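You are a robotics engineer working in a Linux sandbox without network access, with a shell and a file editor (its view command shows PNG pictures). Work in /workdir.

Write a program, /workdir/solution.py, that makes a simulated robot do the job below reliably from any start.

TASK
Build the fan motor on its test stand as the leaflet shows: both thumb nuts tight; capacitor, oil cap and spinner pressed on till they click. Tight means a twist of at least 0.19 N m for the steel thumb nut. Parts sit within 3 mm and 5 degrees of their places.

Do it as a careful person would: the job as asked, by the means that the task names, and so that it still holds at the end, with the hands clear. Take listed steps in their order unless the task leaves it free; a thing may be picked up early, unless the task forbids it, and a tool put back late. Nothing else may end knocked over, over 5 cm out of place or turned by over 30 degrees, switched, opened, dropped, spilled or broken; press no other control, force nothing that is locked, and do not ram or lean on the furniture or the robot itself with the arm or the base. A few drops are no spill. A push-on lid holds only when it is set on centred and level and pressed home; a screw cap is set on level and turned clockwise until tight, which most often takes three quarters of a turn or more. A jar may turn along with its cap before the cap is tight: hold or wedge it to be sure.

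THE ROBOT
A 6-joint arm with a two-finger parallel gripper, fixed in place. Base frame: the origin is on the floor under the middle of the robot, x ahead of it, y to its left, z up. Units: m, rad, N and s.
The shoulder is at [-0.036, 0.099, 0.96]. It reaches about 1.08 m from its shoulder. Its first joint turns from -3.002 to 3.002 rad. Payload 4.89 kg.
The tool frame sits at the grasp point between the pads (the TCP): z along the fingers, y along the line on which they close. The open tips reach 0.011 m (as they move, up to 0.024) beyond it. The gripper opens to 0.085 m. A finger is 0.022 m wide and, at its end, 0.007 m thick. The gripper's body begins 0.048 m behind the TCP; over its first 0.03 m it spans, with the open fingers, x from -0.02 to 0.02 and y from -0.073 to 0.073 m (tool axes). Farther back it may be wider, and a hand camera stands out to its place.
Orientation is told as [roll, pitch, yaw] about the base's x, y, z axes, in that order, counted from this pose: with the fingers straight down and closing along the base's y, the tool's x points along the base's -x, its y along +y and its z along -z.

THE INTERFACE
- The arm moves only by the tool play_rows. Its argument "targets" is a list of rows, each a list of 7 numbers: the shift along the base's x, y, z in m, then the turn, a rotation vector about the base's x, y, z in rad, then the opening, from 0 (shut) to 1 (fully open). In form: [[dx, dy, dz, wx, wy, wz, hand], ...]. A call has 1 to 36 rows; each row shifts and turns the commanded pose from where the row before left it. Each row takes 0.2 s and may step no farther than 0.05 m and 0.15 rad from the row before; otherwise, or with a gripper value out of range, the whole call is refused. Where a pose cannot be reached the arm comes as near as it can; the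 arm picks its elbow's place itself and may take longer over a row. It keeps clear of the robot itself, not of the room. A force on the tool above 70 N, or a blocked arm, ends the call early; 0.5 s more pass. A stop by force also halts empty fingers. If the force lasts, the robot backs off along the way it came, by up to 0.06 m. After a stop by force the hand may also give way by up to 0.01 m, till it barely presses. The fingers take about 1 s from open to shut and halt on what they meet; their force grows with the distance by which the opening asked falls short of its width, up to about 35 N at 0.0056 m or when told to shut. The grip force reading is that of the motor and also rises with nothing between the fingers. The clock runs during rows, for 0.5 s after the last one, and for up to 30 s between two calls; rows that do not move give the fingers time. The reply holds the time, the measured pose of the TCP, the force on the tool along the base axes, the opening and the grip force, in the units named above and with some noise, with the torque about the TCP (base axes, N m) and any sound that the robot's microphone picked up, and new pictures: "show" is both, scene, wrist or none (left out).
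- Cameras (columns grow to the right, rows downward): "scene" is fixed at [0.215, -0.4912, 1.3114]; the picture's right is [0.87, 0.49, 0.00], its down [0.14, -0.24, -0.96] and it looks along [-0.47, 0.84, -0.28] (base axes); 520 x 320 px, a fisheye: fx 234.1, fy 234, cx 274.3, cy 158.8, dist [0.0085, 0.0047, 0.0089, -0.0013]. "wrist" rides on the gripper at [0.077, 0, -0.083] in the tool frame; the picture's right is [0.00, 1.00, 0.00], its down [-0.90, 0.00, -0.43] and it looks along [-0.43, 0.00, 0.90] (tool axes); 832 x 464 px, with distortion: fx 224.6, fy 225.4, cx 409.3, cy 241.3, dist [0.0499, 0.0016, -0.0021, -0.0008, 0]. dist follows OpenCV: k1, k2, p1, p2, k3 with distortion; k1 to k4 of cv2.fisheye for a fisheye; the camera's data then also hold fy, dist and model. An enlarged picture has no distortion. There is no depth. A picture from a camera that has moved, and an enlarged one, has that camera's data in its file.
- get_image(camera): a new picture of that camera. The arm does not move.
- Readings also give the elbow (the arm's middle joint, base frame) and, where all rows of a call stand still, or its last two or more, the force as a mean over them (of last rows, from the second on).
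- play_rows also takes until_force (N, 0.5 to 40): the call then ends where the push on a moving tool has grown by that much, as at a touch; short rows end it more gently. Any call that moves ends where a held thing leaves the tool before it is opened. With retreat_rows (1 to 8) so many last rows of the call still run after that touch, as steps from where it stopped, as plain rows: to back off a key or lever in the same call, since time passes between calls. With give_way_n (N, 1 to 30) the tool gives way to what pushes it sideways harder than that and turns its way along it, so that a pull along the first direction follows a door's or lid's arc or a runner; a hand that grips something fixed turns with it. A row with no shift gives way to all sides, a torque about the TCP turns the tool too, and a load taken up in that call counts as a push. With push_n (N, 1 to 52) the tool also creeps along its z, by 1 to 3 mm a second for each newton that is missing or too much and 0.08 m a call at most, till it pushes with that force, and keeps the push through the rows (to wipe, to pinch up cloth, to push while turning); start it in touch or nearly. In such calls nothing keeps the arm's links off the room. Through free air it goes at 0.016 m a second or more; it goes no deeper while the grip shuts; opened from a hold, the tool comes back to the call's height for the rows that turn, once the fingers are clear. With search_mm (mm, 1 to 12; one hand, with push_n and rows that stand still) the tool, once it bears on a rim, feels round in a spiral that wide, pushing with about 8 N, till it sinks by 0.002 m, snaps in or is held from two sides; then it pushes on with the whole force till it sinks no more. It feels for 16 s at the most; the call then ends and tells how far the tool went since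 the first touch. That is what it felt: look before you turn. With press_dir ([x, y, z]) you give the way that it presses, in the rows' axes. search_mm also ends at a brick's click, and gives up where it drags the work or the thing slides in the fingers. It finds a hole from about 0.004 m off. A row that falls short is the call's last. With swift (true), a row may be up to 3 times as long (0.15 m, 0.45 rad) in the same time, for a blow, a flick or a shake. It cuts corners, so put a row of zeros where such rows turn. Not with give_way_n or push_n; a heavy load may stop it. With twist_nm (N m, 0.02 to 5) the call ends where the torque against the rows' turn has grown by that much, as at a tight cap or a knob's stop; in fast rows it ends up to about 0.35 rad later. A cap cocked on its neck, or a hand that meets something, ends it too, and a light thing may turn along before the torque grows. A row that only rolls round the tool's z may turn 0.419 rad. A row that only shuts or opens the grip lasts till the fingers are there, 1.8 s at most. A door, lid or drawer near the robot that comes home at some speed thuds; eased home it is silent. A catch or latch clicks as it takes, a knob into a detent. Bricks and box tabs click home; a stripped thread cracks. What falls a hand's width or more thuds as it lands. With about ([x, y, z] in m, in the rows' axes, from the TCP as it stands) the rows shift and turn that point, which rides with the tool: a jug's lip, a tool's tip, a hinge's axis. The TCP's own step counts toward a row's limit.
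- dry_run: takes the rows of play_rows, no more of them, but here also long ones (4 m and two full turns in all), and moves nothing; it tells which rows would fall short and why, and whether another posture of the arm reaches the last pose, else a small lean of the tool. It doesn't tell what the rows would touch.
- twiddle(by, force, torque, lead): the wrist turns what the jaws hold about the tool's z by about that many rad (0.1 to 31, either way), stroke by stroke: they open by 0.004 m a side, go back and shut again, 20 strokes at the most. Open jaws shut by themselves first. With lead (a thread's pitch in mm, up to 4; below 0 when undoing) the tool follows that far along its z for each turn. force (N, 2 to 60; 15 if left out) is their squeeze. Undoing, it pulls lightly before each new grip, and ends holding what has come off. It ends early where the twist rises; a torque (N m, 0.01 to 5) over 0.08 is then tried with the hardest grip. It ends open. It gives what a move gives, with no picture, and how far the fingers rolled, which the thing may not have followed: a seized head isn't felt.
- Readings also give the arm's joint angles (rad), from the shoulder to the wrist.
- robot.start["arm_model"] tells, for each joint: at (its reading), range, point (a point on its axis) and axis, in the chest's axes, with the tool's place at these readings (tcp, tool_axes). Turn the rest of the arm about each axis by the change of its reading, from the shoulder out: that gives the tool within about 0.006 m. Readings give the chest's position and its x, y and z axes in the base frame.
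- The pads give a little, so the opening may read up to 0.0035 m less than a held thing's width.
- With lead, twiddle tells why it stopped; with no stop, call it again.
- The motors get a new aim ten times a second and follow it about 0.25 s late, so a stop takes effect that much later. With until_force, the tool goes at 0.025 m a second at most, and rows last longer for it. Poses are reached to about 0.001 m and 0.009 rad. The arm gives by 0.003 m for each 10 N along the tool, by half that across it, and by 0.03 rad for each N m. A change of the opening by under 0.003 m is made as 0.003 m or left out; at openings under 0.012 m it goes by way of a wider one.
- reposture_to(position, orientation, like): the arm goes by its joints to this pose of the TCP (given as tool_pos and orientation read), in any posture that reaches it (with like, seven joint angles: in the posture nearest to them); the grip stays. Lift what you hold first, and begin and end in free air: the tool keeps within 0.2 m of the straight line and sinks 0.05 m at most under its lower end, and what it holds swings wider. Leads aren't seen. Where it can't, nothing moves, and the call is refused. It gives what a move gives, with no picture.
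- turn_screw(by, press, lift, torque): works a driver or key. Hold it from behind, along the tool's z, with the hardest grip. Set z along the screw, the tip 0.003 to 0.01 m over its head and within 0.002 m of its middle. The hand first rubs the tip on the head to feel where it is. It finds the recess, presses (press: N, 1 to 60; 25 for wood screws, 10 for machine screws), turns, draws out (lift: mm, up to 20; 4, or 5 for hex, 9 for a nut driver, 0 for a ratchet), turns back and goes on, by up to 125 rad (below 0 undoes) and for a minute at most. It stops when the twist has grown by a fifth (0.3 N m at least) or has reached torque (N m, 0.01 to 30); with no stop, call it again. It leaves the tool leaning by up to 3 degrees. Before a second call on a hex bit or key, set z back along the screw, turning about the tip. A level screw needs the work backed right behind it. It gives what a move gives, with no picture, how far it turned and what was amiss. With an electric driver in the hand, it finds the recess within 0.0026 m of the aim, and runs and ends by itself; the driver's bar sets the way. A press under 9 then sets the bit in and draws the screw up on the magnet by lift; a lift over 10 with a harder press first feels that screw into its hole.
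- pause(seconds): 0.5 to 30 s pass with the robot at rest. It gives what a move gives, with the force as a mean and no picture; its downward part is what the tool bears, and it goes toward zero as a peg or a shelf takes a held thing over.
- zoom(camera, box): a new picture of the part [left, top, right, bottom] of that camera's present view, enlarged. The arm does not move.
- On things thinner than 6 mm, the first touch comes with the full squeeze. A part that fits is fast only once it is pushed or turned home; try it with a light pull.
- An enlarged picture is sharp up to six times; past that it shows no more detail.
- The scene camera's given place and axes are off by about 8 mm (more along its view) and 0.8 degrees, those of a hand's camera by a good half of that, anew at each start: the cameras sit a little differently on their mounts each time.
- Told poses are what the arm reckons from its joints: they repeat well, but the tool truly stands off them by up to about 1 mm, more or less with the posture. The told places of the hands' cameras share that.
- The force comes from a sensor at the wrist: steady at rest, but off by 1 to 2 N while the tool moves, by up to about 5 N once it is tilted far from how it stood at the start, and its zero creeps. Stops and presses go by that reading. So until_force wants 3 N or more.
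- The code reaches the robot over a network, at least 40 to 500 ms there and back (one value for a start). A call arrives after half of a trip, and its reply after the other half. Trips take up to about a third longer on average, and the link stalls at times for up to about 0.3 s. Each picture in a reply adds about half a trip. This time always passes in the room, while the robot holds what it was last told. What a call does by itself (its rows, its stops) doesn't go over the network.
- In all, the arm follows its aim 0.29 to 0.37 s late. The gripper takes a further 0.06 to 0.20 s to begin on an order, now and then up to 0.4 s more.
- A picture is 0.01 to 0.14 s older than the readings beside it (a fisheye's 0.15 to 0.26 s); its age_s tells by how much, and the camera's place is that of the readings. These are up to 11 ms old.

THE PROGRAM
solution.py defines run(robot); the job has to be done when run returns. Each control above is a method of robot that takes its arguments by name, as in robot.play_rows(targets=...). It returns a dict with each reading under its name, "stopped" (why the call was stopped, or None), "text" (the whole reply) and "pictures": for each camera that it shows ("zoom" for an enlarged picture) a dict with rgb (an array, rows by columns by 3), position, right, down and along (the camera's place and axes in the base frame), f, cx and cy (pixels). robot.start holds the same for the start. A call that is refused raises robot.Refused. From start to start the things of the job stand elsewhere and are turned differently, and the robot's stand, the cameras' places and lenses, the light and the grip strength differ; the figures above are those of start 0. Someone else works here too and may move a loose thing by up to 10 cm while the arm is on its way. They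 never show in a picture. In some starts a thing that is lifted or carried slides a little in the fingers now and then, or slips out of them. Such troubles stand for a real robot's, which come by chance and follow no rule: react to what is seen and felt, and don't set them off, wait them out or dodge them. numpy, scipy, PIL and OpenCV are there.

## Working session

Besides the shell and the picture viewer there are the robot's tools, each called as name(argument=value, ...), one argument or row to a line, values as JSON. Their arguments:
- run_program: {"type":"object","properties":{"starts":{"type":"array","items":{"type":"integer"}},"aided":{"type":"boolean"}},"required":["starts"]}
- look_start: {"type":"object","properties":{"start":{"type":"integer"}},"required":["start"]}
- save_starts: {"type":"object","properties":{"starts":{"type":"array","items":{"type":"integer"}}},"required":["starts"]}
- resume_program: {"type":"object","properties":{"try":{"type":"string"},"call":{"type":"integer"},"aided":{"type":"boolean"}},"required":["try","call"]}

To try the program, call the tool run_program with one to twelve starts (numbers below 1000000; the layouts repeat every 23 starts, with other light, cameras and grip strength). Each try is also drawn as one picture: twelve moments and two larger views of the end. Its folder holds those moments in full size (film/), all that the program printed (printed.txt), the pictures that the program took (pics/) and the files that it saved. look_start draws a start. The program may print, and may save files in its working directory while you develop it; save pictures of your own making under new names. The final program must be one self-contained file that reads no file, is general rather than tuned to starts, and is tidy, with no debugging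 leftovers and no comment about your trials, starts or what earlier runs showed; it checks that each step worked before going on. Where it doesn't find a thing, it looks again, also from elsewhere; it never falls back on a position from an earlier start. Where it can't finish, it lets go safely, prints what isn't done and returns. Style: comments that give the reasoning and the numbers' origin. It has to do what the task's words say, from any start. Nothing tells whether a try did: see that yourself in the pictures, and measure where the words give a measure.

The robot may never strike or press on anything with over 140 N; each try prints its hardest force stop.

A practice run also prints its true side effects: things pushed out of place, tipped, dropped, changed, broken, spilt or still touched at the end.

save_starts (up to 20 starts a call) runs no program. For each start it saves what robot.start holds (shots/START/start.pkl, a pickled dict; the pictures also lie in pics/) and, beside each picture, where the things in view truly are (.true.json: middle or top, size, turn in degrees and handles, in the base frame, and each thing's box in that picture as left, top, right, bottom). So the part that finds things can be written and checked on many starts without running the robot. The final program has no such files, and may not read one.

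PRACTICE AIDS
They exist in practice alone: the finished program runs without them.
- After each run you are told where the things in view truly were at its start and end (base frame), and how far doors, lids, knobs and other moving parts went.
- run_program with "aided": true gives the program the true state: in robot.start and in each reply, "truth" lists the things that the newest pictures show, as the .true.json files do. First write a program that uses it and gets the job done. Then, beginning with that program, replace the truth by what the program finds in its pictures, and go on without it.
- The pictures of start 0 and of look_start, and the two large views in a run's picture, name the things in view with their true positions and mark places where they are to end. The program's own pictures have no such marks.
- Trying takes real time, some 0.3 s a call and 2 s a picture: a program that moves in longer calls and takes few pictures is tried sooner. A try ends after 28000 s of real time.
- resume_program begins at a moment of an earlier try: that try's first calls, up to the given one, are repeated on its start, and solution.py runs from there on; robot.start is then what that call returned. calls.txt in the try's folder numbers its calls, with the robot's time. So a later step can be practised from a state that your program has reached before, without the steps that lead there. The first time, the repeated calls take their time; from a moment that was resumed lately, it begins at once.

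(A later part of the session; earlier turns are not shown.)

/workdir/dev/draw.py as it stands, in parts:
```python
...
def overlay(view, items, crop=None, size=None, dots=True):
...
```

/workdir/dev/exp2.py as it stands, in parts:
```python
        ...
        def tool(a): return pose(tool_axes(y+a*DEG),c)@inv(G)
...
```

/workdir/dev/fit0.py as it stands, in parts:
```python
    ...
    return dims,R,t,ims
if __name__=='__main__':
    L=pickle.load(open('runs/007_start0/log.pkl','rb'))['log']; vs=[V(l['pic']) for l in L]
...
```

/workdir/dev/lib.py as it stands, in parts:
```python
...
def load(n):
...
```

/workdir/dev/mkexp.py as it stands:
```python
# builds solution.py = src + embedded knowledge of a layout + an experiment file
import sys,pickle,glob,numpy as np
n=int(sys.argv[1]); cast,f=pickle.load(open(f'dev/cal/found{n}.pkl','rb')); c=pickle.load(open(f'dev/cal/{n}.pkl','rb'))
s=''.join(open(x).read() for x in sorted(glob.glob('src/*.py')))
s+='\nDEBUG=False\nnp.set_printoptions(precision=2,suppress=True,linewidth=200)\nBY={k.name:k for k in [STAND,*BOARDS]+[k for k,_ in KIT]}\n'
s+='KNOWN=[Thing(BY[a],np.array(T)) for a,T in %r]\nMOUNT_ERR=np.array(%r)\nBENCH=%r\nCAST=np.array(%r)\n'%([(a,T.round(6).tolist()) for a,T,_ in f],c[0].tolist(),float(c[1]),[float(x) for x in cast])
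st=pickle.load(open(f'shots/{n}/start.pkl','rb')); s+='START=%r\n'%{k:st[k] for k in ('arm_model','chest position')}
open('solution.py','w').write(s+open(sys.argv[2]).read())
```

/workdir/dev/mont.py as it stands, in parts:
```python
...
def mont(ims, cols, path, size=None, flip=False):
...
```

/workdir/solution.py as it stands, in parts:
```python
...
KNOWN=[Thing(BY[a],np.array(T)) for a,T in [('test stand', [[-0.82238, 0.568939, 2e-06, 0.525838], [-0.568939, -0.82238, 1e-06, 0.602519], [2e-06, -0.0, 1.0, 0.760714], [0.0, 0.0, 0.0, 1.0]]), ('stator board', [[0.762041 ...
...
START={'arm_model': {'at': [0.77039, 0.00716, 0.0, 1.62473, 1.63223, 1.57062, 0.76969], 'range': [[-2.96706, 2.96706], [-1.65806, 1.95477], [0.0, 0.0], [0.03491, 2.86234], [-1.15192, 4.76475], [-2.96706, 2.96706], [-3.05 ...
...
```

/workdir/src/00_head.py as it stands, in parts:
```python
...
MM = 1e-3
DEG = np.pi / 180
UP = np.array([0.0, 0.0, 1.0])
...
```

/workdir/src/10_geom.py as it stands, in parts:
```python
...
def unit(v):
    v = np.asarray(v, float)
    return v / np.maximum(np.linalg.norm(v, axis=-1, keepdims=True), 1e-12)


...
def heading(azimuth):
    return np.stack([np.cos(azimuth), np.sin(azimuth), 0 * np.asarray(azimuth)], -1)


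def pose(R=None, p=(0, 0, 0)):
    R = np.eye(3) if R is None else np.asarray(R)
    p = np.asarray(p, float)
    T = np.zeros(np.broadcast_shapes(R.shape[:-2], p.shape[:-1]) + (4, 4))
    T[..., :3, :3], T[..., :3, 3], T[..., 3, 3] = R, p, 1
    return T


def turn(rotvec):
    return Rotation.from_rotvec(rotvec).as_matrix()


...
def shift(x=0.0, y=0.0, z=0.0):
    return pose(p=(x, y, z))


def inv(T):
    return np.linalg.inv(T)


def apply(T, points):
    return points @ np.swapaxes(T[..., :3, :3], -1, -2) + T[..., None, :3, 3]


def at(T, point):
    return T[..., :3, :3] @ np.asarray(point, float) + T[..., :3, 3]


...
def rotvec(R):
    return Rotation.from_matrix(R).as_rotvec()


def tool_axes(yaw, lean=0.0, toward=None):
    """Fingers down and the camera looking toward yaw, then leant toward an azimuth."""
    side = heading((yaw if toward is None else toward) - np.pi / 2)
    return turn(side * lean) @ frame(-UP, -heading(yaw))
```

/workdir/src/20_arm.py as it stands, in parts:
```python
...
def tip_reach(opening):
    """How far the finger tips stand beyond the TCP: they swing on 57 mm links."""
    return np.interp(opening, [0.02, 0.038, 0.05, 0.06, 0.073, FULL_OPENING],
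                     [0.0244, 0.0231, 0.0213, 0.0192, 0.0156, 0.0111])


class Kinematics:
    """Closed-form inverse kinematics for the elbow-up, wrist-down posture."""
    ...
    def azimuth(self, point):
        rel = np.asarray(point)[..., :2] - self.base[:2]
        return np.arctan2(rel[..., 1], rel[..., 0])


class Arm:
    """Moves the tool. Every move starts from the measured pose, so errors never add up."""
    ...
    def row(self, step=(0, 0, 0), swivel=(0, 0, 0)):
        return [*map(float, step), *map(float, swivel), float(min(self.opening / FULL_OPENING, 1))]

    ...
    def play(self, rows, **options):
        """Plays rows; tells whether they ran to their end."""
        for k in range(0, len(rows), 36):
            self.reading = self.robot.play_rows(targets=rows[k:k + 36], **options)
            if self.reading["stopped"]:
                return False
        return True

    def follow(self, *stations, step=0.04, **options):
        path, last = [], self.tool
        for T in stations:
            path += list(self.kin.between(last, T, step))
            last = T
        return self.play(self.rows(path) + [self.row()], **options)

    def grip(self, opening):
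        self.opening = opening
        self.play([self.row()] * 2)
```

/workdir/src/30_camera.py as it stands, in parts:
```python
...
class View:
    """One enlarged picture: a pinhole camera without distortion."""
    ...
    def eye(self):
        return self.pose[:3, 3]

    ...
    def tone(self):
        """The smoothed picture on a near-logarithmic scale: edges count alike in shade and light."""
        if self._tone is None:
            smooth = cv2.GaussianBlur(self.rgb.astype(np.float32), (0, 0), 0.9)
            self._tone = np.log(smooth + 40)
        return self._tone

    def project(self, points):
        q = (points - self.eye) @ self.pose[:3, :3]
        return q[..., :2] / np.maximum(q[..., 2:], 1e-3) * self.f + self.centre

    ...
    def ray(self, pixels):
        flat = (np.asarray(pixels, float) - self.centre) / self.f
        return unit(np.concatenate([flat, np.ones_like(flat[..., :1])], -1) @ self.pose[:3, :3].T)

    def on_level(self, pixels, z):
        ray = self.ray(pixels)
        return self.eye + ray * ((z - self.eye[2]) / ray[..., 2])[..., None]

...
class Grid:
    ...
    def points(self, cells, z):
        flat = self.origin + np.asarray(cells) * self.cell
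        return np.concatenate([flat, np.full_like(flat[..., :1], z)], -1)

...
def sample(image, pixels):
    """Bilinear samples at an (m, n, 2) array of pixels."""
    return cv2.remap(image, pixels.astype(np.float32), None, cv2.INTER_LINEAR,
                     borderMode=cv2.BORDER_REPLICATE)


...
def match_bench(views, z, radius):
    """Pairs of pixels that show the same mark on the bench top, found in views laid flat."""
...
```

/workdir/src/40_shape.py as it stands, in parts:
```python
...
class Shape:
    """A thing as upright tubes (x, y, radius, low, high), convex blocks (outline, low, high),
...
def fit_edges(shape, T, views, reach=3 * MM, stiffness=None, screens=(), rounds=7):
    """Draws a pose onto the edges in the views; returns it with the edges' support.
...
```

run_program(
  starts=[0,8],
)

```text
start 0: the program ran to its end; ended at 112 s after 91 calls; force stops 0; side effects: none; picture: runs/014_start0/film.png
truly, at the start (base frame, m): motor test stand middle [0.527, 0.601, 0.812], turned -145.0 degrees; rubber mount middle [0.34, 0.737, 0.776], turned 136.0 degrees; rubber mount middle [0.421, 0.739, 0.776], turned -68.0 degrees; red rear bracket middle [0.449, 0.682, 0.777], turned 49.0 degrees; sleeve bearing middle [0.375, 0.724, 0.776], turned 66.0 degrees; felt ring middle [0.272, 0.819, 0.778], turned -40.0 degrees; sleeve bearing middle [0.395, 0.766, 0.776], turned 77.0 degrees; felt ring middle [0.318, 0.78, 0.778], turned -40.0 degrees; wound stator middle [0.451, 0.798, 0.785], turned -40.0 degrees; cage rotor middle [0.689, 0.514, 0.833], turned 150.0 degrees; yellow spacer middle [0.666, 0.636, 0.765], turned -127.0 degrees; silver front bracket middle [0.343, 0.863, 0.782], turned -40.0 degrees; teal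 fan blade middle [0.818, 0.371, 0.783], turned 90.0 degrees; steel thumb nut middle [0.582, 0.378, 0.778], turned -174.0 degrees; steel thumb nut middle [0.649, 0.478, 0.778], turned -42.0 degrees; black oil cap middle [0.665, 0.294, 0.777], turned 104.0 degrees
truly, at the end (base frame, m): motor test stand middle [0.527, 0.601, 0.812], turned -145.0 degrees; rubber mount middle [0.34, 0.737, 0.776], turned 136.0 degrees; rubber mount middle [0.421, 0.739, 0.776], turned -68.0 degrees; red rear bracket middle [0.449, 0.682, 0.777], turned 49.0 degrees; felt ring middle [0.272, 0.819, 0.778], turned -40.0 degrees; sleeve bearing middle [0.395, 0.766, 0.776], turned 77.0 degrees; felt ring middle [0.318, 0.78, 0.778], turned -40.0 degrees; wound stator middle [0.451, 0.798, 0.785], turned -40.0 degrees; cage rotor middle [0.689, 0.514, 0.833], turned 150.0 degrees; yellow spacer middle [0.666, 0.636, 0.765], turned -127.0 degrees; silver front bracket middle [0.343, 0.863, 0.782], turned -40.0 degrees; teal fan blade middle [0.818, 0.371, 0.783], turned 90.0 degrees; steel thumb nut middle [0.582, 0.378, 0.778], turned -174.0 degrees; steel thumb nut middle [0.649, 0.478, 0.778], turned -42.0 degrees; black oil cap middle [0.665, 0.294, 0.777], turned 104.0 degrees; cream spinner middle [0.701, 0.259, 0.779], turned -155.0 degrees
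still [[0.13251329852026483, 0.0029401784639171424, 0.0], [0.23251329852025382, 0.0029401784639171424, 0.0], [0.23251329852025382, 0.0029401784639171424, 0.0], [0.23251329852025382, 0.0029401784639171424, 0.0], [0.13251329852026483, 0.0029401784639171424, 0.0], [0.13251329852026483, 0.0029401784639171424, 0.0]]
steps 0 [[0.1, 0.0, 0.0], [0.1, 0.0, 0.0], [0.1, 0.0, 0.0], [0.1, 0.0, 0.0], [0.9, 0.6, 0.0], [0.8, 0.6, -0.1], [0.8, 0.6, -0.1], [0.8, 0.6, -0.1], [0.1, 0.0, -0.2], [0.2, 0.0, -0.1], [0.2, 0.0, -0.1], [0.2, 0.0, -0.1]]
steps 2 [[0.0, 0.0, 0.0], [0.0, 0.0, 0.0], [0.1, 0.1, 0.9], [0.1, 0.1, 0.9], [0.1, 0.1, 0.9], [0.1, 0.1, 0.9], [0.1, 0.1, 0.9], [0.1, 0.1, 0.9], [0.1, 0.1, 0.9], [0.1, 0.1, 0.9], [0.0, -0.2, 0.0], [0.0, -0.2, 0.0]]
outback 2 [[0.0, 0.2, 0.0], [0.1, 0.3, 0.0], [-0.2, 0.2, 0.3], [0.2, 0.2, 0.4], [0.2, 0.3, -0.3], [-0.1, 0.1, -0.3]]
outback 10 [[-0.6, 0.7, 0.1], [-0.2, 0.0, -0.2], [-0.4, 0.0, 0.5], [-0.2, 0.0, 0.1], [0.0, -0.2, 0.4], [-0.3, -0.3, 0.8]]
outback 40 [[0.2, 0.6, -0.9], [0.0, 0.7, -0.6], [0.3, 0.5, -0.7], [0.3, 0.5, -0.2], [0.7, 0.6, 0.0], [0.2, 0.8, -0.7]]
down [[-0.6, 0.0, -0.0], [-0.4, 0.0, -0.2], [-0.3, -0.1, 0.3], [-0.6, -0.2, 0.1], [-0.1, 0.1, 0.4], [-0.3, -0.2, -0.2], [-0.5, 0.0, -0.1], [-0.3, -0.1, 0.2]]

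start 8: the program ran to its end; ended at 133 s after 91 calls; force stops 0; side effects: none; picture: runs/014_start8/film.png
truly, at the start (base frame, m): motor test stand middle [0.612, 0.554, 0.812], turned -43.0 degrees; rubber mount middle [0.283, 0.708, 0.776], turned 83.0 degrees; rubber mount middle [0.343, 0.678, 0.776], turned -180.0 degrees; red rear bracket middle [0.46, 0.557, 0.78], turned 129.0 degrees; sleeve bearing middle [0.477, 0.786, 0.776], turned 98.0 degrees; felt ring middle [0.343, 0.753, 0.778], turned -45.0 degrees; sleeve bearing middle [0.529, 0.822, 0.768], turned 136.0 degrees; felt ring middle [0.385, 0.711, 0.778], turned -45.0 degrees; wound stator middle [0.515, 0.69, 0.785], turned -43.0 degrees; cage rotor middle [0.73, 0.433, 0.82], turned 43.0 degrees; yellow spacer middle [0.705, 0.626, 0.765], turned 98.0 degrees; silver front bracket middle [0.42, 0.765, 0.782], turned 132.0 degrees; teal fan blade middle [0.87, 0.285, 0.783], turned 48.0 degrees; steel thumb nut middle [0.561, 0.437, 0.769], turned 29.0 degrees; steel thumb nut middle [0.757, 0.329, 0.778], turned 59.0 degrees; black oil cap middle [0.75, 0.224, 0.777], turned -84.0 degrees
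truly, at the end (base frame, m): motor test stand middle [0.612, 0.554, 0.812], turned -43.0 degrees; rubber mount middle [0.343, 0.678, 0.776], turned -180.0 degrees; red rear bracket middle [0.46, 0.557, 0.78], turned 129.0 degrees; sleeve bearing middle [0.477, 0.786, 0.776], turned 98.0 degrees; sleeve bearing middle [0.529, 0.822, 0.768], turned 136.0 degrees; felt ring middle [0.385, 0.711, 0.778], turned -45.0 degrees; wound stator middle [0.515, 0.69, 0.785], turned -43.0 degrees; cage rotor middle [0.73, 0.433, 0.82], turned 43.0 degrees; silver front bracket middle [0.42, 0.765, 0.782], turned 132.0 degrees; teal fan blade middle [0.87, 0.285, 0.783], turned 48.0 degrees; steel thumb nut middle [0.561, 0.437, 0.769], turned 29.0 degrees; steel thumb nut middle [0.757, 0.329, 0.778], turned 59.0 degrees; black oil cap middle [0.75, 0.224, 0.777], turned -84.0 degrees; cream spinner middle [0.812, 0.543, 0.77], turned -79.0 degrees; blue run capacitor middle [0.504, 0.856, 0.773], turned -2.0 degrees; rotor board middle [0.807, 0.321, 0.775], turned -40.0 degrees
still [[0.0920017721544042, -0.6192290890021934, -0.09999999999998899], [0.0920017721544042, -0.6192290890021934, -0.09999999999998899], [-0.007998227845584793, -0.6192290890021934, -0.09999999999998899], [-0.007998227845584793, -0.6192290890021934, -0.09999999999998899], [-0.007998227845584793, -0.6192290890021934, -0.09999999999998899], [-0.007998227845584793, -0.6192290890021934, -0.09999999999998899]]
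steps 0 [[0.0, 0.0, 0.0], [0.0, 0.0, 0.0], [0.0, 0.0, 0.0], [0.9, -0.4, -0.1], [0.9, -0.4, -0.1], [0.9, -0.4, -0.1], [0.9, -0.4, -0.1], [0.9, -0.4, -0.1], [0.9, -0.4, -0.1], [-0.2, -0.1, -0.2], [-0.1, -0.1, -0.2], [-0.1, -0.1, -0.2]]
steps 2 [[0.0, 0.0, 0.0], [0.0, 0.0, 0.0], [0.0, 0.0, 1.1], [0.0, 0.1, 0.7], [0.0, 0.0, 0.7], [0.0, 0.1, 1.5], [0.0, 0.1, 1.3], [0.0, 0.1, 1.3], [0.0, 0.1, 1.3], [0.2, 0.1, 0.4], [0.2, 0.1, 0.4], [0.2, 0.1, 0.4]]
outback 2 [[-0.3, 0.1, 0.0], [-0.2, 0.2, -0.2], [-0.2, 0.2, 0.1], [-0.1, 0.2, 0.1], [0.0, 0.2, -0.4], [0.0, 0.4, -0.6]]
outback 10 [[-0.3, -0.1, 0.7], [-0.4, -0.2, 0.3], [-0.2, -0.2, 0.2], [-0.6, 0.1, 0.3], [0.0, -0.5, 0.7], [0.1, -0.4, 0.7]]
outback 40 [[-0.3, 0.5, -0.1], [0.1, 0.1, -0.8], [-0.2, -0.2, -0.3], [-0.4, 0.0, -0.5], [-0.4, 0.2, -0.2], [-0.2, 0.2, -0.5]]
down [[-0.4, -0.2, 0.3], [0.0, 0.1, 0.2], [0.0, 0.0, -0.0], [-0.2, 0.0, 0.5], [0.0, 0.0, -0.1], [-0.1, 0.0, 0.4], [-0.3, 0.3, 0.1], [-0.3, 0.1, 0.1]]
```

```bash
cd /workdir && export OMP_NUM_THREADS=1 OPENBLAS_NUM_THREADS=1 && cat > dev/t18.py <<'E'
from draw import *
ims=[]
for n in (0,8):
  d=pickle.load(open(f'runs/014_start{n}/log.pkl','rb'))['log']; c=pickle.load(open(f'dev/cal/{n}.pkl','rb'))
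  for l in d:
    l['pic']['rgb']=cv2.imdecode(np.frombuffer(l['pic']['rgb'],np.uint8),1); v=View(l['pic'],l['tool'],c[0]); w=l['width']/MM; out=''; its=[]
    for sg in (-1,1):
        S=Shape(lines=[np.array([[11,sg*y,z] for z in (-36,-1)],float) for y in (1.3,7.6)]+[np.array([[-11,0,z] for z in (-36,-3)],float)],tubes=[(0,sg*4,.01,-20,-19.9)])
        T0=l['tool']@shift(y=sg*w/2*MM,z=tip_reach(w*MM)-.0008)
        best=max((fit_edges(S,T0@shift(y=k*MM),[v],1.5*MM,np.diag([300,300,3000,30,30,3000.])) for k in (-1.5,0,1.5)),key=lambda r:r[1]); T,s=best; e=inv(T0)@T
        out+=' | %s %s %.2f'%((e[:3,3]/MM).round(2),(rotvec(e[:3,:3])/DEG).round(1),s); its.append((S,T))
    print(n,round(w,1),out)
    if l['tag'] in('o25','o14'): ims.append(overlay(v,its,(at(l['tool'],[0,0,.005]),.035),420))
mont(ims,3,'pics/v.png')
E
python3 dev/t18.py
```

```text
0 85.2  | [ 0.64  1.47 -0.01] [-0.  -0.1  0. ] 0.64 | [-3.74  3.09  0.  ] [-0. -0. -0.] 0.64
0 60.4  | [ 0.95  1.53 -0.01] [-0. -0.  0.] 0.67 | [ 1.95 -1.24  0.  ] [-0.1 -0.1  0. ] 0.54
0 40.4  | [ 1.37  1.49 -0.01] [-0.1 -0.1 -0. ] 0.60 | [ 1.92 -0.86  0.  ] [-0.1 -0.1 -0. ] 0.59
0 25.2  | [-6.62  0.49 -0.01] [-0.3 -0.  -0. ] 0.47 | [ 1.96 -0.64 -0.  ] [-0.  -0.1  0. ] 0.56
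0 14.4  | [ 0.22  1.14 -0.02] [-0.2  0.   0. ] 0.51 | [ 2.09 -0.47 -0.  ] [ 0. -0.  0.] 0.55
0 25.2  | [-6.61  0.48 -0.01] [-0.3 -0.1 -0. ] 0.47 | [ 1.96 -0.65 -0.  ] [ 0.  -0.1  0. ] 0.56
0 40.4  | [ 1.38  1.5  -0.01] [-0.1 -0.  -0. ] 0.59 | [ 1.93 -0.87  0.  ] [-0.1 -0.1 -0. ] 0.58
0 60.4  | [ 0.93  1.54 -0.01] [-0.  -0.1  0. ] 0.65 | [ 1.97 -1.27  0.  ] [-0.1 -0.1  0. ] 0.54
8 85.2  | [-0.29  0.08  0.  ] [0.1 0.  0. ] 0.72 | [ 0.06 -0.83  0.  ] [ 0. -0. -0.] 0.63
8 60.5  | [-5.69 -1.92  0.  ] [ 0.1 -0.   0. ] 0.56 | [ 0.63 -0.96  0.01] [-0. -0.  0.] 0.62
8 40.0  | [ 0.68  0.2  -0.  ] [-0. -0. -0.] 0.58 | [-7.04  0.82 -0.04] [ 0.1 -0.  -0. ] 0.55
8 25.2  | [ 0.84  0.11 -0.  ] [ 0. -0. -0.] 0.57 | [ 1.26 -1.86 -0.01] [ 0.1 -0.   0. ] 0.56
8 14.0  | [1.49 1.51 0.  ] [-0.  -0.1  0. ] 0.55 | [ 1.48 -0.13 -0.01] [ 0.3  0.1 -0. ] 0.55
8 25.2  | [ 0.89  0.16 -0.  ] [ 0. -0. -0.] 0.57 | [ 1.32 -1.8  -0.01] [ 0.1 -0.   0. ] 0.56
8 40.0  | [-5.94 -1.37 -0.03] [-0.4  0.2 -0. ] 0.58 | [ 1.11 -0.41  0.01] [-0.  -0.1  0. ] 0.61
8 60.5  | [-5.67 -1.76  0.  ] [ 0.1 -0.   0. ] 0.56 | [ 0.64 -0.81  0.01] [-0. -0. -0.] 0.62
```

View /workdir/pics/v.png

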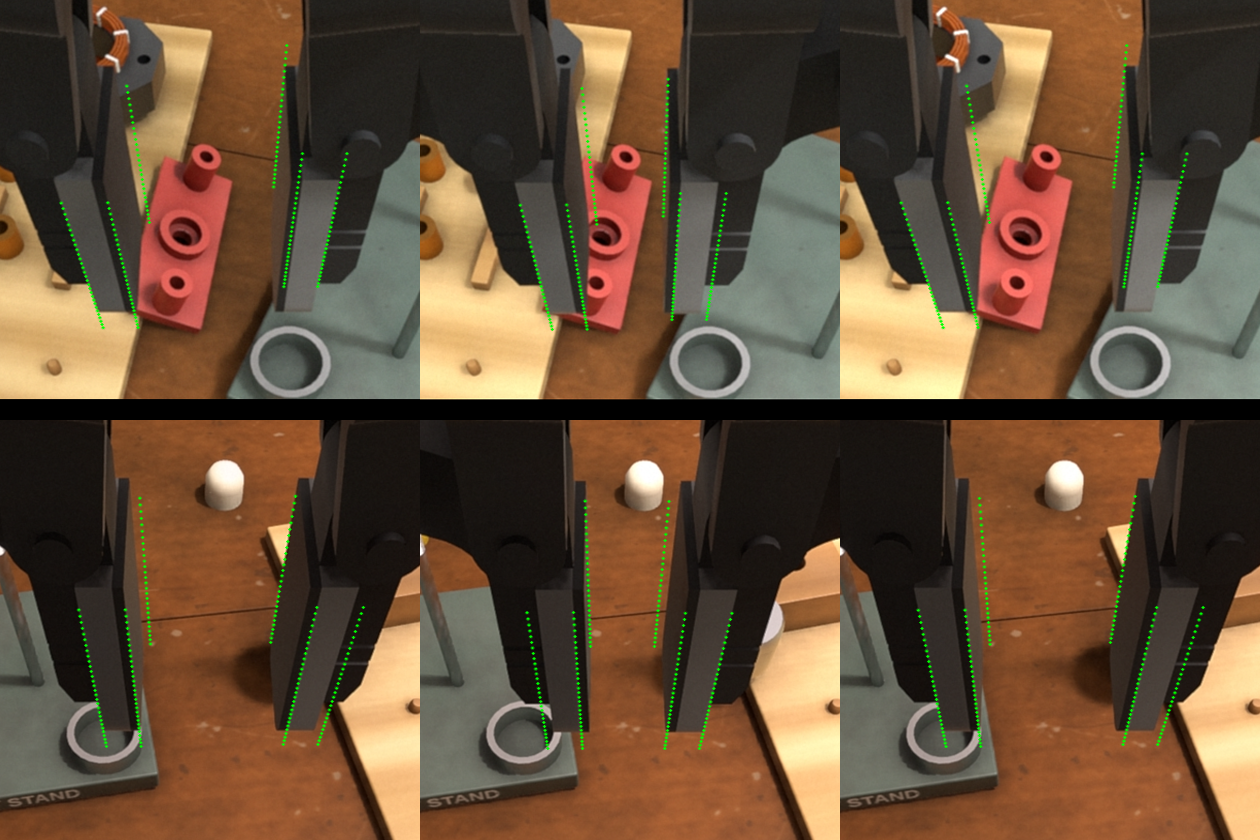

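```bash
cd /workdir && export OMP_NUM_THREADS=1 OPENBLAS_NUM_THREADS=1 && cat > dev/t18.py <<'E'
from draw import *
ims=[]
def front(v,tool,w,keep=None):
    yy,zz=np.meshgrid(np.arange(-60,60.01,.1),np.arange(-45,6,.1)); P=apply(tool@shift(z=tip_reach(w*MM)),np.stack([0*yy+11,yy,zz],-1).reshape(-1,3)*MM).reshape(*yy.shape,3)
    im=sample(v.rgb,v.project(P)); g=sample(v.tone.mean(2),v.project(P))[150:380].mean(0); y=yy[0]
    gr=np.abs(np.gradient(g)); win=(abs(abs(y)-w/2-4)<6)
    a=gr*win; c=[np.sum(a*np.roll(a[::-1],k)) for k in range(-60,61)]; k=np.argmax(c)-60
    pk=[round(y[i],1) for i in range(1,len(y)-1) if a[i]>a[i-1] and a[i]>=a[i+1] and a[i]>.25*a.max()]
    return k*.05,[float(p) for p in pk],im
for n in (0,8):
  d=pickle.load(open(f'runs/014_start{n}/log.pkl','rb'))['log']; c=pickle.load(open(f'dev/cal/{n}.pkl','rb'))
  for l in d[:5]:
    l['pic']['rgb']=cv2.imdecode(np.frombuffer(l['pic']['rgb'],np.uint8),1); v=View(l['pic'],l['tool'],c[0]); w=l['width']/MM
    m,pk,im=front(v,l['tool'],w); print(n,round(w,1),round(m,2),pk)
    if l['tag']=='o25':
        for t in range(0,510,50): cv2.line(im,(590,t),(610,t),(0,255,0))
        cv2.line(im,(600,0),(600,510),(0,255,0)); ims.append(im[:,300:900])
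mont(ims,2,'pics/v.png')
out=[]
for n in range(23):
    d=load(n); l=[l for l in d['log'] if l['tag']=='fingers'][0]; out.append(round(front(l['view'],l['tool'],85.2)[0],2))
print(np.array(out))
E
python3 dev/t18.py
```

```text
0 85.2 1.15 [-51.7, -48.0, -42.8, 45.1, 50.3]
0 60.4 1.2 [-39.9, -35.6, -30.3, 31.3, 32.7, 37.9]
0 40.4 1.2 [-25.6, -20.4, -18.9, 21.3, 22.8, 28.0]
0 25.2 1.15 [-18.2, -13.0, -11.5, 13.8, 15.2, 20.4]
0 14.4 1.2 [-12.6, -7.4, -6.0, 8.4, 9.8, 15.0]
8 85.2 -0.2 [-51.9, -48.6, -43.5, 41.6, 43.1, 48.1, 51.9]
8 60.5 -0.2 [-40.2, -36.4, -31.3, 29.4, 30.8, 35.9, 40.2]
8 40.0 -0.15 [-26.5, -21.3, -19.9, 19.6, 21.1, 26.2]
8 25.2 -0.15 [-19.0, -14.0, -12.5, 12.3, 13.7, 18.8]
8 14.0 -0.05 [-13.6, -8.5, -7.1, 6.9, 8.4, 13.5]
[-0.15  1.35  0.4  -0.4  -1.    0.6  -0.15  1.4  -0.8   0.5  -0.15  1.3   1.    0.75 -0.3   1.1  -0.35 -0.2  -0.25 -0.3   1.35  0.7   0.15]
```

View /workdir/pics/v.png

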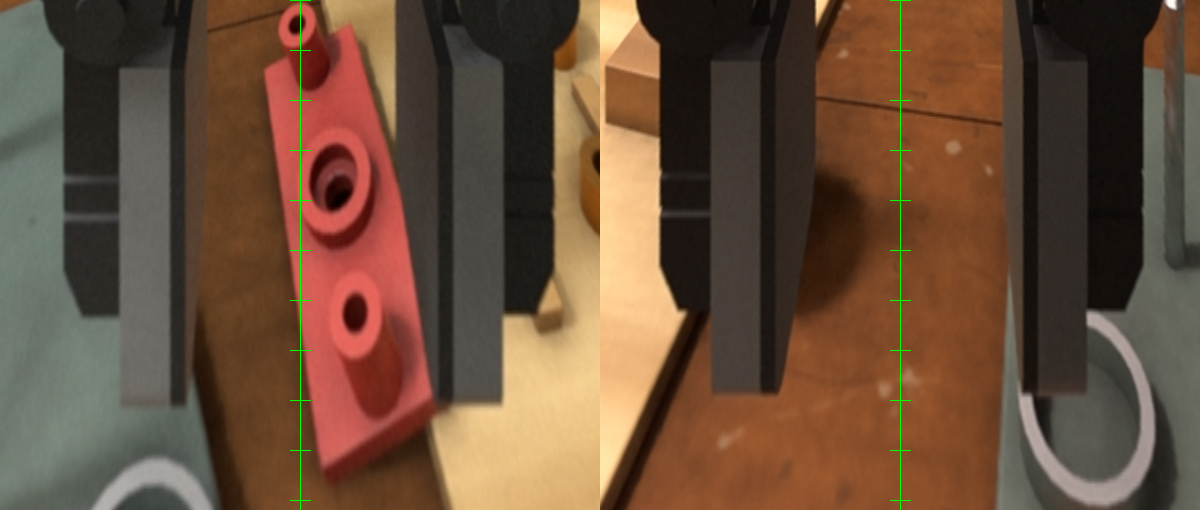

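```bash
cd /workdir
grep -n " 6[5-7][0-9]\.\| 70[0-3]\." runs/013_start0/calls.txt | head -14
cat > dev/exp4.py <<'E'
def run(robot):
    robot.start.update(START); arm=Arm(robot); kin=arm.kin; S=KNOWN[0].pose; syaw=np.arctan2(S[1,0],S[0,0])
    az=kin.azimuth(S[:3,3]); y=az+(syaw-az+np.pi/2)%np.pi-np.pi/2
    def nut():
        t=robot.zoom(camera='wrist',box=[300,250,532,400]).get('truth') or []
        return [(x['yaw'],x['centre'][2]) for x in t if 'thumb' in x['name'] and x['centre'][2]>.84]
    G=shift(0,.0012,.0242); c=at(S,[-.036,0,.1005])
    def tool(a): return pose(tool_axes(y+a*DEG),c)@inv(G)
    for off in ((0,0),(0,1.2),(0,-1.2)):
        arm.grip(.033); arm.follow(tool(40)); arm.grip(0); out=[arm.reading['force'][:2]]
        for k in range(4):
            arm.play([arm.row((0,0,0),(0,0,-20*DEG)),arm.row()],about=[float(v) for v in arm.tool[:3,:3]@np.r_[off,0]*MM]); out.append(arm.reading['force'][:2])
        print(off,out,arm.reading['clock'],nut())
    for s in range(4):
        arm.grip(.033); arm.follow(tool(40)); arm.grip(0); print('stroke',s,nut()); out=[]
        for k in range(16):
            arm.play([arm.row((0,0,0),(0,0,-5*DEG))]+[arm.row()]*3); out.append((arm.reading['wrist_torque'][2],round(arm.width/MM,1)))
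            if k%4==3: out.append(nut())
        print(out, arm.reading['force'],arm.reading['finger_force'])
    print(arm.reading['text'])
E
python3 dev/mkexp.py 0 dev/exp4.py
```

```text
243:243 652.5 s play_rows
244:244 654.8 s play_rows
245:245 657.7 s play_rows
246:246 659.6 s play_rows
247:247 663.2 s play_rows
248:248 665.8 s play_rows
249:249 668.6 s play_rows
250:250 670.8 s play_rows
251:251 674.3 s play_rows
252:252 676.7 s play_rows
253:253 679.6 s play_rows
261:261 700.6 s play_rows
262:262 702.2 s play_rows
263:263 703.7 s play_rows
```

resume_program(
  try="013_start0",
  call=245,
  aided=true,
)

```text
start 0: the program ran to its end; ended at 844 s after 120 calls; force stops 0; side effects: motor nut is still touched; picture: runs/015_start0/film.png
truly, at the start (base frame, m): motor test stand middle [0.527, 0.601, 0.812], turned -145.0 degrees; rubber mount middle [0.34, 0.737, 0.776], turned 136.0 degrees; rubber mount middle [0.421, 0.739, 0.776], turned -68.0 degrees; red rear bracket middle [0.449, 0.682, 0.777], turned 49.0 degrees; sleeve bearing middle [0.375, 0.724, 0.776], turned 66.0 degrees; felt ring middle [0.272, 0.819, 0.778], turned -40.0 degrees; sleeve bearing middle [0.395, 0.766, 0.776], turned 77.0 degrees; felt ring middle [0.318, 0.78, 0.778], turned -40.0 degrees; wound stator middle [0.451, 0.798, 0.785], turned -40.0 degrees; cage rotor middle [0.689, 0.514, 0.833], turned 150.0 degrees; yellow spacer middle [0.666, 0.636, 0.765], turned -127.0 degrees; silver front bracket middle [0.343, 0.863, 0.782], turned -40.0 degrees; teal fan blade middle [0.818, 0.371, 0.783], turned 90.0 degrees; steel thumb nut middle [0.582, 0.378, 0.778], turned -174.0 degrees; steel thumb nut middle [0.649, 0.478, 0.778],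 turned -42.0 degrees; black oil cap middle [0.665, 0.294, 0.777], turned 104.0 degrees
truly, at the end (base frame, m): motor test stand middle [0.526, 0.601, 0.812], turned -145.0 degrees; red rear bracket middle [0.526, 0.601, 0.8], turned 35.0 degrees; wound stator middle [0.526, 0.601, 0.821], turned -145.0 degrees; cage rotor middle [0.526, 0.601, 0.85], turned 146.0 degrees; silver front bracket middle [0.526, 0.602, 0.843], turned -146.0 degrees; teal fan blade middle [0.818, 0.371, 0.783], turned 90.0 degrees; steel thumb nut middle [0.582, 0.378, 0.778], turned -174.0 degrees; steel thumb nut middle [0.556, 0.622, 0.86], turned -89.0 degrees; black oil cap middle [0.665, 0.294, 0.777], turned 104.0 degrees; cream spinner middle [0.701, 0.259, 0.779], turned -155.0 degrees; blue run capacitor middle [0.492, 0.929, 0.773], turned -131.0 degrees; stator board middle [0.363, 0.787, 0.769], turned -40.0 degrees; rotor board middle [0.742, 0.397, 0.775], turned -45.0 degrees; leaflet middle [0.618, 0.964, 0.893], turned -41.0 degrees; red motor lead middle [0.955, 0.677, 0.832]
(0, 0) [[3.9, -0.9], [4.0, -1.1], [3.9, -1.7], [4.3, -0.9], [4.6, -4.2]] 670.4 [(147.0, 0.861)]
(0, 1.2) [[3.2, -0.6], [6.1, 0.9], [6.0, 0.1], [6.1, 0.3], [8.4, 2.1]] 683.6 [(68.0, 0.86)]
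(0, -1.2) [[2.6, -0.9], [4.1, -0.9], [1.4, -3.5], [1.5, -3.9], [-1.2, -5.5]] 696.6 [(-12.0, 0.86)]
stroke 0 [(-12.0, 0.86)]
[(0.02, 24.8), (0.01, 24.8), (0.0, 24.8), (0.01, 24.8), [(-32.0, 0.86)], (0.01, 24.8), (0.02, 24.8), (0.03, 24.8), (0.06, 24.8), [(-52.0, 0.86)], (0.06, 24.8), (0.04, 24.8), (0.0, 24.4), (0.06, 24.0), [(-61.0, 0.86)], (0.13, 24.0), (0.15, 24.4), (0.21, 24.4), (0.23, 24.4), [(-76.0, 0.86)]] [2.0, -3.1, -0.2] 34.5
stroke 1 [(-77.0, 0.86)]
[(0.13, 24.8), (0.07, 24.8), (0.11, 24.4), (0.17, 24.4), [(-77.0, 0.86)], (0.23, 24.4), (0.21, 24.8), (0.11, 24.8), (0.15, 24.8), [(-81.0, 0.86)], (0.0, 24.4), (0.11, 24.0), (0.24, 24.4), (0.26, 24.8), [(-82.0, 0.86)], (0.19, 24.8), (0.17, 24.8), (0.12, 24.8), (0.11, 24.4), [(-83.0, 0.86)]] [0.9, -3.1, 0.4] 34.2
stroke 2 [(-83.0, 0.86)]
[(0.22, 24.8), (0.12, 24.8), (0.09, 24.8), (0.06, 24.4), [(-83.0, 0.86)], (0.13, 24.4), (0.16, 24.8), (0.15, 24.8), (0.11, 24.8), [(-84.0, 0.86)], (0.05, 24.8), (0.04, 24.4), (0.19, 24.0), (0.28, 24.4), [(-85.0, 0.86)], (0.25, 24.8), (0.18, 24.8), (0.15, 24.8), (0.08, 24.4), [(-86.0, 0.86)]] [0.6, -3.3, -0.1] 35.0
stroke 3 [(-86.0, 0.86)]
[(0.16, 24.8), (0.21, 24.8), (0.05, 24.8), (0.03, 24.8), [(-87.0, 0.86)], (0.14, 24.4), (0.17, 24.4), (0.24, 24.8), (0.27, 24.8), [(-88.0, 0.86)], (0.15, 24.8), (0.04, 24.8), (0.09, 24.4), (0.21, 24.4), [(-88.0, 0.86)], (0.26, 24.8), (0.2, 24.8), (0.15, 24.8), (0.09, 24.8), [(-89.0, 0.86)]] [1.0, -4.1, -0.6] 34.4
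clock: 843.1
tool_pos: [0.556, 0.6223, 0.885]
orientation: [0.0, -0.009, -0.096]
force: [1.0, -4.1, -0.6]
mean force: [1.36, -3.57, -0.35]
wrist_torque: [0.04, -0.06, 0.09]
width: 0.0248
finger_force: 34.4
joint angles: [0.731, 0.822, 0.0, 1.068, 1.894, 1.578, 0.827]
elbow: [0.287, 0.2131, 1.249]
joints allow a turn about the tool's z of: [2.094, -3.84]
chest position: [0.0001, -0.0001, 0.9601]
chest axes: [[1.0, 0.0, 0.0], [0.0, 1.0, 0.0001], [0.0, -0.0001, 1.0]]
```

```bash
cd /workdir
export OMP_NUM_THREADS=1 OPENBLAS_NUM_THREADS=1; cat > dev/t19.py <<'E'
from draw import *
def front(v,tool,w):
    yy,zz=np.meshgrid(np.arange(-60,60.01,.1),np.arange(-45,6,.1)); P=apply(tool@shift(z=tip_reach(w*MM)),np.stack([0*yy+11,yy,zz],-1).reshape(-1,3)*MM).reshape(*yy.shape,3)
    g=sample(v.tone.mean(2),v.project(P))[150:300].mean(0); y=yy[0]; gr=np.gradient(g)
    def edge(y0,sg): 
        m=abs(y-y0)<2.6; return y[m][np.argmax(sg*gr[m])]
    tip=sample(v.tone,v.project(P))
    a=gr*(abs(abs(y)-w/2-4.5)<4.5); c=[-np.sum(a*np.roll(a[::-1],k)) for k in range(-50,51)]; k=np.argmax(c)-50
    m=abs(abs(y-k*.05)-w/2-4.5)<1.5; prof=np.linalg.norm(np.gradient(tip[:,m],axis=0),axis=2).mean(1)
    return k*.05, zz[np.argmax(prof[330:450])+330,0]
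def axes_of(kin,T):
    q,_,(centre,wrist,_,elbow)=kin.solve(T); side=heading(q[0]+np.pi/2)
    return np.array([side,side,side,unit(wrist-centre)]),np.array([kin.base,elbow,wrist,centre])
def small_move(v): return pose(turn(v[3:6]), v[:3])
def fix(kin,T,b):
    a,p=axes_of(kin,T); return pose(turn(b@a),b@np.cross(p,a))
def solve(views,pairs,z,kin,sb,sl=1,x0=None):
    x=np.zeros(11+6*len(views)); x[6]=z; x[:6]=x0
    slack=np.r_[[8*MM]*3,[.015]*3,.05,[sb]*4,([.15*MM*sl]*3+[.0004*sl]*3)*len(views)]
    def landing(k,pixels):
        view=views[k]; points,ray=view.on_level(pixels,x[6]),view.ray(pixels); slope=ray[:,:2]/ray[:,2:]; axes=view.pose[:3,:3].T; a,p=axes_of(kin,view.tool)
        moves=np.concatenate([np.broadcast_to(axes,(len(ray),3,3)),np.cross(axes,(points-view.eye)[:,None]),np.cross(a,points[:,None]-p)],1)
        m=np.swapaxes(moves[...,:2]-moves[...,2:]*slope[:,None],1,2); J=np.zeros((len(ray),2,len(x)))
        J[...,:6]=m[...,:6]; J[...,7:11]=m[...,6:]; J[...,6],J[...,11+6*k:17+6*k]=slope,m[...,:6]
        return points[:,:2],J
    for tol in (3,2,1,.7,.4,.25,.2,.2):
        for k,view in enumerate(views): view.pose=fix(kin,view.tool,x[7:11])@view.told@small_move(x)@small_move(x[11+6*k:])
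        H,g=np.diag(slack**-2.),-(x-z*(np.arange(len(x))==6))/slack**2
        for i,j,here,there in pairs:
            (a,Ja),(b,Jb)=landing(i,here),landing(j,there); miss=np.linalg.norm(a-b,axis=1)/(tol*MM)
            w=np.repeat(1/(1+miss**2)**2,2)/(1.5*tol*MM)**2; J=(Ja-Jb).reshape(-1,len(x)); H+=(J.T*w)@J; g+=(J.T*w)@(b-a).ravel()
        x+=np.linalg.solve(H,g)
    return x,np.sqrt(np.diag(np.linalg.inv(H)))
if __name__=='__main__':
  for n in map(int,sys.argv[1:]):
    d=load(n); vs=d['survey']; kin=Kinematics(d['start']); pf=f'dev/cal/pairs{n}.pkl'
    if not os.path.exists(pf): pickle.dump(match_bench(vs,d['z'],3*MM),open(pf,'wb'))
    pairs=pickle.load(open(pf,'rb')); l=[l for l in d['log'] if l['tag']=='fingers'][0]
    for sb in (1e-6,.004):
        x,sd=solve(vs,pairs,d['z'],kin,sb,x0=np.r_[d['mount'][:3,3],rotvec(d['mount'][:3,:3])]); pv=x[11:].reshape(-1,6)
        print(n,'m',(x[:6]*1e3).round(1),'z%.1f'%(x[6]*1e3),'b',(x[7:11]*1e3).round(1),(sd[7:11]*1e3).round(1),'pv',(pv.std(0)*1e3).round(2),'fing',np.round(front(View(l['pic'],l['tool'],small_move(x)),l['tool'],85.2),2))
E
python3 dev/t19.py 0 1 4 & python3 dev/t19.py 7 8 20; wait
```

```text
0 m [-3.6  2.1 -1.4  4.  -9.6  4.3] z760.7 b [-0. -0. -0.  0.] [0. 0. 0. 0.] pv [0.08 0.09 0.1  0.27 0.18 0.35] fing [-0.15 -0.4 ]
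0 m [-3.7  1.9 -1.   4.7 -9.2  4.9] z759.9 b [-0.9  2.6 -3.1  0.6] [0.6 0.7 0.8 0.3] pv [0.09 0.05 0.08 0.14 0.16 0.33] fing [-0.25 -0.1 ]
1 m [-2.9  2.3 -4.4  4.1  3.5  3.9] z760.6 b [-0. -0. -0.  0.] [0. 0. 0. 0.] pv [0.08 0.05 0.05 0.14 0.26 0.13] fing [ 1.35 -4.4 ]
1 m [-2.9  2.3 -4.3  4.3  3.6  4.2] z760.2 b [ 0.5  0.1 -1.1  0.3] [0.7 0.8 1.  0.3] pv [0.08 0.04 0.05 0.12 0.26 0.12] fing [ 1.3 -4.2]
4 m [-3.8  4.5 -6.4 -4.  -2.7  2.9] z759.9 b [-0.  0.  0.  0.] [0. 0. 0. 0.] pv [0.07 0.04 0.02 0.11 0.18 0.07] fing [-1.  -3.7]
4 m [-3.8  4.4 -6.3 -3.9 -2.7  2.9] z760.0 b [-0.6  0.6 -0.1  0.1] [0.8 0.8 0.9 0.3] pv [0.07 0.04 0.03 0.11 0.17 0.07] fing [-1.  -3.6]
7 m [ -2.1   2.2 -11.3   2.   -3.3   6.3] z760.5 b [0. 0. 0. 0.] [0. 0. 0. 0.] pv [0.06 0.13 0.13 0.36 0.3  0.31] fing [ 1.4 -4.6]
7 m [ -2.5   2.  -11.5   0.7  -2.1   8.1] z760.6 b [ 0.4 -0.   1.4  2.9] [0.6 0.7 0.8 0.2] pv [0.05 0.06 0.08 0.15 0.16 0.27] fing [ 1.  -4.4]
8 m [ 4.4 -3.   2.7  0.9 -0.8  0.1] z760.7 b [0. 0. 0. 0.] [0. 0. 0. 0.] pv [0.05 0.07 0.08 0.16 0.17 0.28] fing [-0.8 -2.6]
8 m [ 4.4 -3.2  2.5  0.1 -0.7  0.3] z760.3 b [0.7 0.2 0.5 0.6] [0.6 0.7 0.8 0.2] pv [0.06 0.05 0.06 0.12 0.16 0.1 ] fing [-0.8 -2.6]
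20 m [ -1.7   0.3   0.6 -12.3  -1.5   3.4] z759.9 b [-0. -0. -0.  0.] [0. 0. 0. 0.] pv [0.06 0.09 0.09 0.2  0.22 0.22] fing [ 1.35 -0.4 ]
20 m [ -1.8   0.3   0.9 -11.3  -1.3   4. ] z759.2 b [-0.2  1.3 -2.7  0.6] [0.7 0.8 0.9 0.3] pv [0.07 0.07 0.07 0.16 0.22 0.16] fing [ 1.25 -0.1 ]
```

```bash
cd /workdir && cat > dev/exp5.py <<'E'
def run(robot):
    arm=Arm(robot); kin=arm.kin; az=kin.azimuth(arm.tool[:3,3])
    for r,z in ((.5,1.12),(.7,.98)):
        arm.follow(pose(tool_axes(az+90*DEG),kin.base*[1,1,0]+r*heading(az)+z*UP)); Ts=[arm.tool]
        for k in range(4):
            arm.play([arm.row((0,0,0),arm.tool[:3,2]*22.5*DEG)]*2+[arm.row()]); Ts.append(arm.tool)
        Ts=np.array(Ts); A=np.concatenate([np.c_[T[:3,:2],-np.eye(3)] for T in Ts]); b=-Ts[:,:3,3].ravel(); x=np.linalg.lstsq(A,b,rcond=None)[0]
        print('E',x[:2]/MM,'res',np.abs(A@x-b).max()/MM)
    # touch the bench with shut fingers
    arm.grip(.02)
E
python3 dev/mkexp.py 0 dev/exp5.py
```

```text
(no output)
```

run_program(
  starts=[0,4,7],
  aided=true,
)

```text
start 0: the program ran to its end; ended at 27 s after 11 calls; force stops 0; side effects: none; picture: runs/016_start0/film.png
truly, at the start (base frame, m): motor test stand middle [0.527, 0.601, 0.812], turned -145.0 degrees; rubber mount middle [0.34, 0.737, 0.776], turned 136.0 degrees; rubber mount middle [0.421, 0.739, 0.776], turned -68.0 degrees; red rear bracket middle [0.449, 0.682, 0.777], turned 49.0 degrees; sleeve bearing middle [0.375, 0.724, 0.776], turned 66.0 degrees; felt ring middle [0.272, 0.819, 0.778], turned -40.0 degrees; sleeve bearing middle [0.395, 0.766, 0.776], turned 77.0 degrees; felt ring middle [0.318, 0.78, 0.778], turned -40.0 degrees; wound stator middle [0.451, 0.798, 0.785], turned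 -40.0 degrees; cage rotor middle [0.689, 0.514, 0.833], turned 150.0 degrees; yellow spacer middle [0.666, 0.636, 0.765], turned -127.0 degrees; silver front bracket middle [0.343, 0.863, 0.782], turned -40.0 degrees; teal fan blade middle [0.818, 0.371, 0.783], turned 90.0 degrees; steel thumb nut middle [0.582, 0.378, 0.778], turned -174.0 degrees; steel thumb nut middle [0.649, 0.478, 0.778], turned -42.0 degrees; black oil cap middle [0.665, 0.294, 0.777], turned 104.0 degrees
truly, at the end (base frame, m): motor test stand middle [0.527, 0.601, 0.812], turned -145.0 degrees; rubber mount middle [0.34, 0.737, 0.776], turned 136.0 degrees; rubber mount middle [0.421, 0.739, 0.776], turned -68.0 degrees; red rear bracket middle [0.449, 0.682, 0.777], turned 49.0 degrees; sleeve bearing middle [0.375, 0.724, 0.776], turned 66.0 degrees; sleeve bearing middle [0.395, 0.766, 0.776], turned 77.0 degrees; felt ring middle [0.318, 0.78, 0.778], turned -40.0 degrees; wound stator middle [0.451, 0.798, 0.785], turned -40.0 degrees; cage rotor middle [0.689, 0.514, 0.833], turned 150.0 degrees; yellow spacer middle [0.666, 0.636, 0.765], turned -127.0 degrees; silver front bracket middle [0.343, 0.863, 0.782], turned -40.0 degrees; teal fan blade middle [0.818, 0.371, 0.783], turned 90.0 degrees; steel thumb nut middle [0.582, 0.378, 0.778], turned -174.0 degrees; steel thumb nut middle [0.649, 0.478, 0.778], turned -42.0 degrees; black oil cap middle [0.665, 0.294, 0.777], turned 104.0 degrees; cream spinner middle [0.701, 0.259, 0.779], turned -155.0 degrees
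E [ 0.25 -0.03] res 0.2781161696098766
E [ 0.03 -0.35] res 0.31776415895024

start 4: the program ran to its end; ended at 25 s after 11 calls; force stops 0; side effects: none; picture: runs/016_start4/film.png
truly, at the start (base frame, m): motor test stand middle [0.565, 0.63, 0.812], turned 156.0 degrees; rubber mount middle [0.349, 0.677, 0.776], turned -7.0 degrees; rubber mount middle [0.402, 0.788, 0.776], turned -89.0 degrees; red rear bracket middle [0.378, 0.718, 0.788], turned -45.0 degrees; sleeve bearing middle [0.293, 0.684, 0.776], turned -111.0 degrees; felt ring middle [0.272, 0.824, 0.778], turned -45.0 degrees; sleeve bearing middle [0.373, 0.608, 0.767], turned 143.0 degrees; felt ring middle [0.315, 0.781, 0.778], turned -45.0 degrees; wound stator middle [0.475, 0.774, 0.785], turned -123.0 degrees; cage rotor middle [0.707, 0.539, 0.832], turned -43.0 degrees; yellow spacer middle [0.696, 0.486, 0.774], turned 120.0 degrees; silver front bracket middle [0.346, 0.863, 0.782], turned -45.0 degrees; teal fan blade middle [0.867, 0.431, 0.783], turned -112.0 degrees; steel thumb nut middle [0.591, 0.46, 0.778], turned -132.0 degrees; steel thumb nut middle [0.728, 0.343, 0.778], turned 137.0 degrees; black oil cap middle [0.682, 0.298, 0.777], turned 178.0 degrees
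truly, at the end (base frame, m): motor test stand middle [0.565, 0.63, 0.812], turned 156.0 degrees; rubber mount middle [0.349, 0.677, 0.776], turned -7.0 degrees; rubber mount middle [0.402, 0.788, 0.776], turned -89.0 degrees; red rear bracket middle [0.378, 0.718, 0.788], turned -45.0 degrees; sleeve bearing middle [0.293, 0.684, 0.776], turned -111.0 degrees; felt ring middle [0.272, 0.824, 0.778], turned -45.0 degrees; sleeve bearing middle [0.373, 0.608, 0.767], turned 143.0 degrees; felt ring middle [0.315, 0.781, 0.778], turned -45.0 degrees; wound stator middle [0.475, 0.774, 0.785], turned -123.0 degrees; yellow spacer middle [0.696, 0.486, 0.774], turned 120.0 degrees; silver front bracket middle [0.346, 0.863, 0.782], turned -45.0 degrees; teal fan blade middle [0.867, 0.431, 0.783], turned -112.0 degrees; steel thumb nut middle [0.591, 0.46, 0.778], turned -132.0 degrees; steel thumb nut middle [0.728, 0.343, 0.778], turned 137.0 degrees; black oil cap middle [0.682, 0.298, 0.777], turned 178.0 degrees; cream spinner middle [0.621, 0.334, 0.779], turned -162.0 degrees
E [0.03 0.03] res 0.05993202873644243
E [ 0.14 -0.14] res 0.16012604817472464

start 7: the program ran to its end; ended at 26 s after 11 calls; force stops 0; side effects: none; picture: runs/016_start7/film.png
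truly, at the start (base frame, m): motor test stand middle [0.452, 0.684, 0.812], turned 13.0 degrees; rubber mount middle [0.156, 0.849, 0.776], turned -45.0 degrees; rubber mount middle [0.39, 0.931, 0.776], turned -139.0 degrees; red rear bracket middle [0.308, 0.788, 0.788], turned -45.0 degrees; sleeve bearing middle [0.257, 0.738, 0.776], turned 141.0 degrees; felt ring middle [0.202, 0.894, 0.778], turned -45.0 degrees; sleeve bearing middle [0.283, 0.721, 0.776], turned -45.0 degrees; felt ring middle [0.244, 0.852, 0.778], turned -45.0 degrees; wound stator middle [0.374, 0.838, 0.785], turned 161.0 degrees; cage rotor middle [0.666, 0.673, 0.829], turned -11.0 degrees; yellow spacer middle [0.619, 0.57, 0.774], turned 39.0 degrees; silver front bracket middle [0.28, 0.976, 0.782], turned -88.0 degrees; teal fan blade middle [0.817, 0.475, 0.781], turned -73.0 degrees; steel thumb nut middle [0.522, 0.57, 0.773], turned 45.0 degrees; steel thumb nut middle [0.684, 0.361, 0.778], turned -46.0 degrees; black oil cap middle [0.563, 0.45, 0.777], turned 120.0 degrees
truly, at the end (base frame, m): motor test stand middle [0.452, 0.684, 0.812], turned 13.0 degrees; rubber mount middle [0.156, 0.849, 0.776], turned -45.0 degrees; red rear bracket middle [0.308, 0.788, 0.788], turned -45.0 degrees; felt ring middle [0.202, 0.894, 0.778], turned -45.0 degrees; sleeve bearing middle [0.283, 0.721, 0.776], turned -45.0 degrees; felt ring middle [0.244, 0.852, 0.778], turned -45.0 degrees; wound stator middle [0.374, 0.838, 0.785], turned 161.0 degrees; silver front bracket middle [0.28, 0.976, 0.782], turned -88.0 degrees; teal fan blade middle [0.817, 0.475, 0.781], turned -73.0 degrees; steel thumb nut middle [0.684, 0.361, 0.778], turned -46.0 degrees; black oil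 cap middle [0.563, 0.45, 0.777], turned 120.0 degrees; stator board middle [0.29, 0.856, 0.769], turned -45.0 degrees
E [ 0.24 -0.25] res 0.34614090501738914
E [-0.01  0.01] res 0.200081604464053
```

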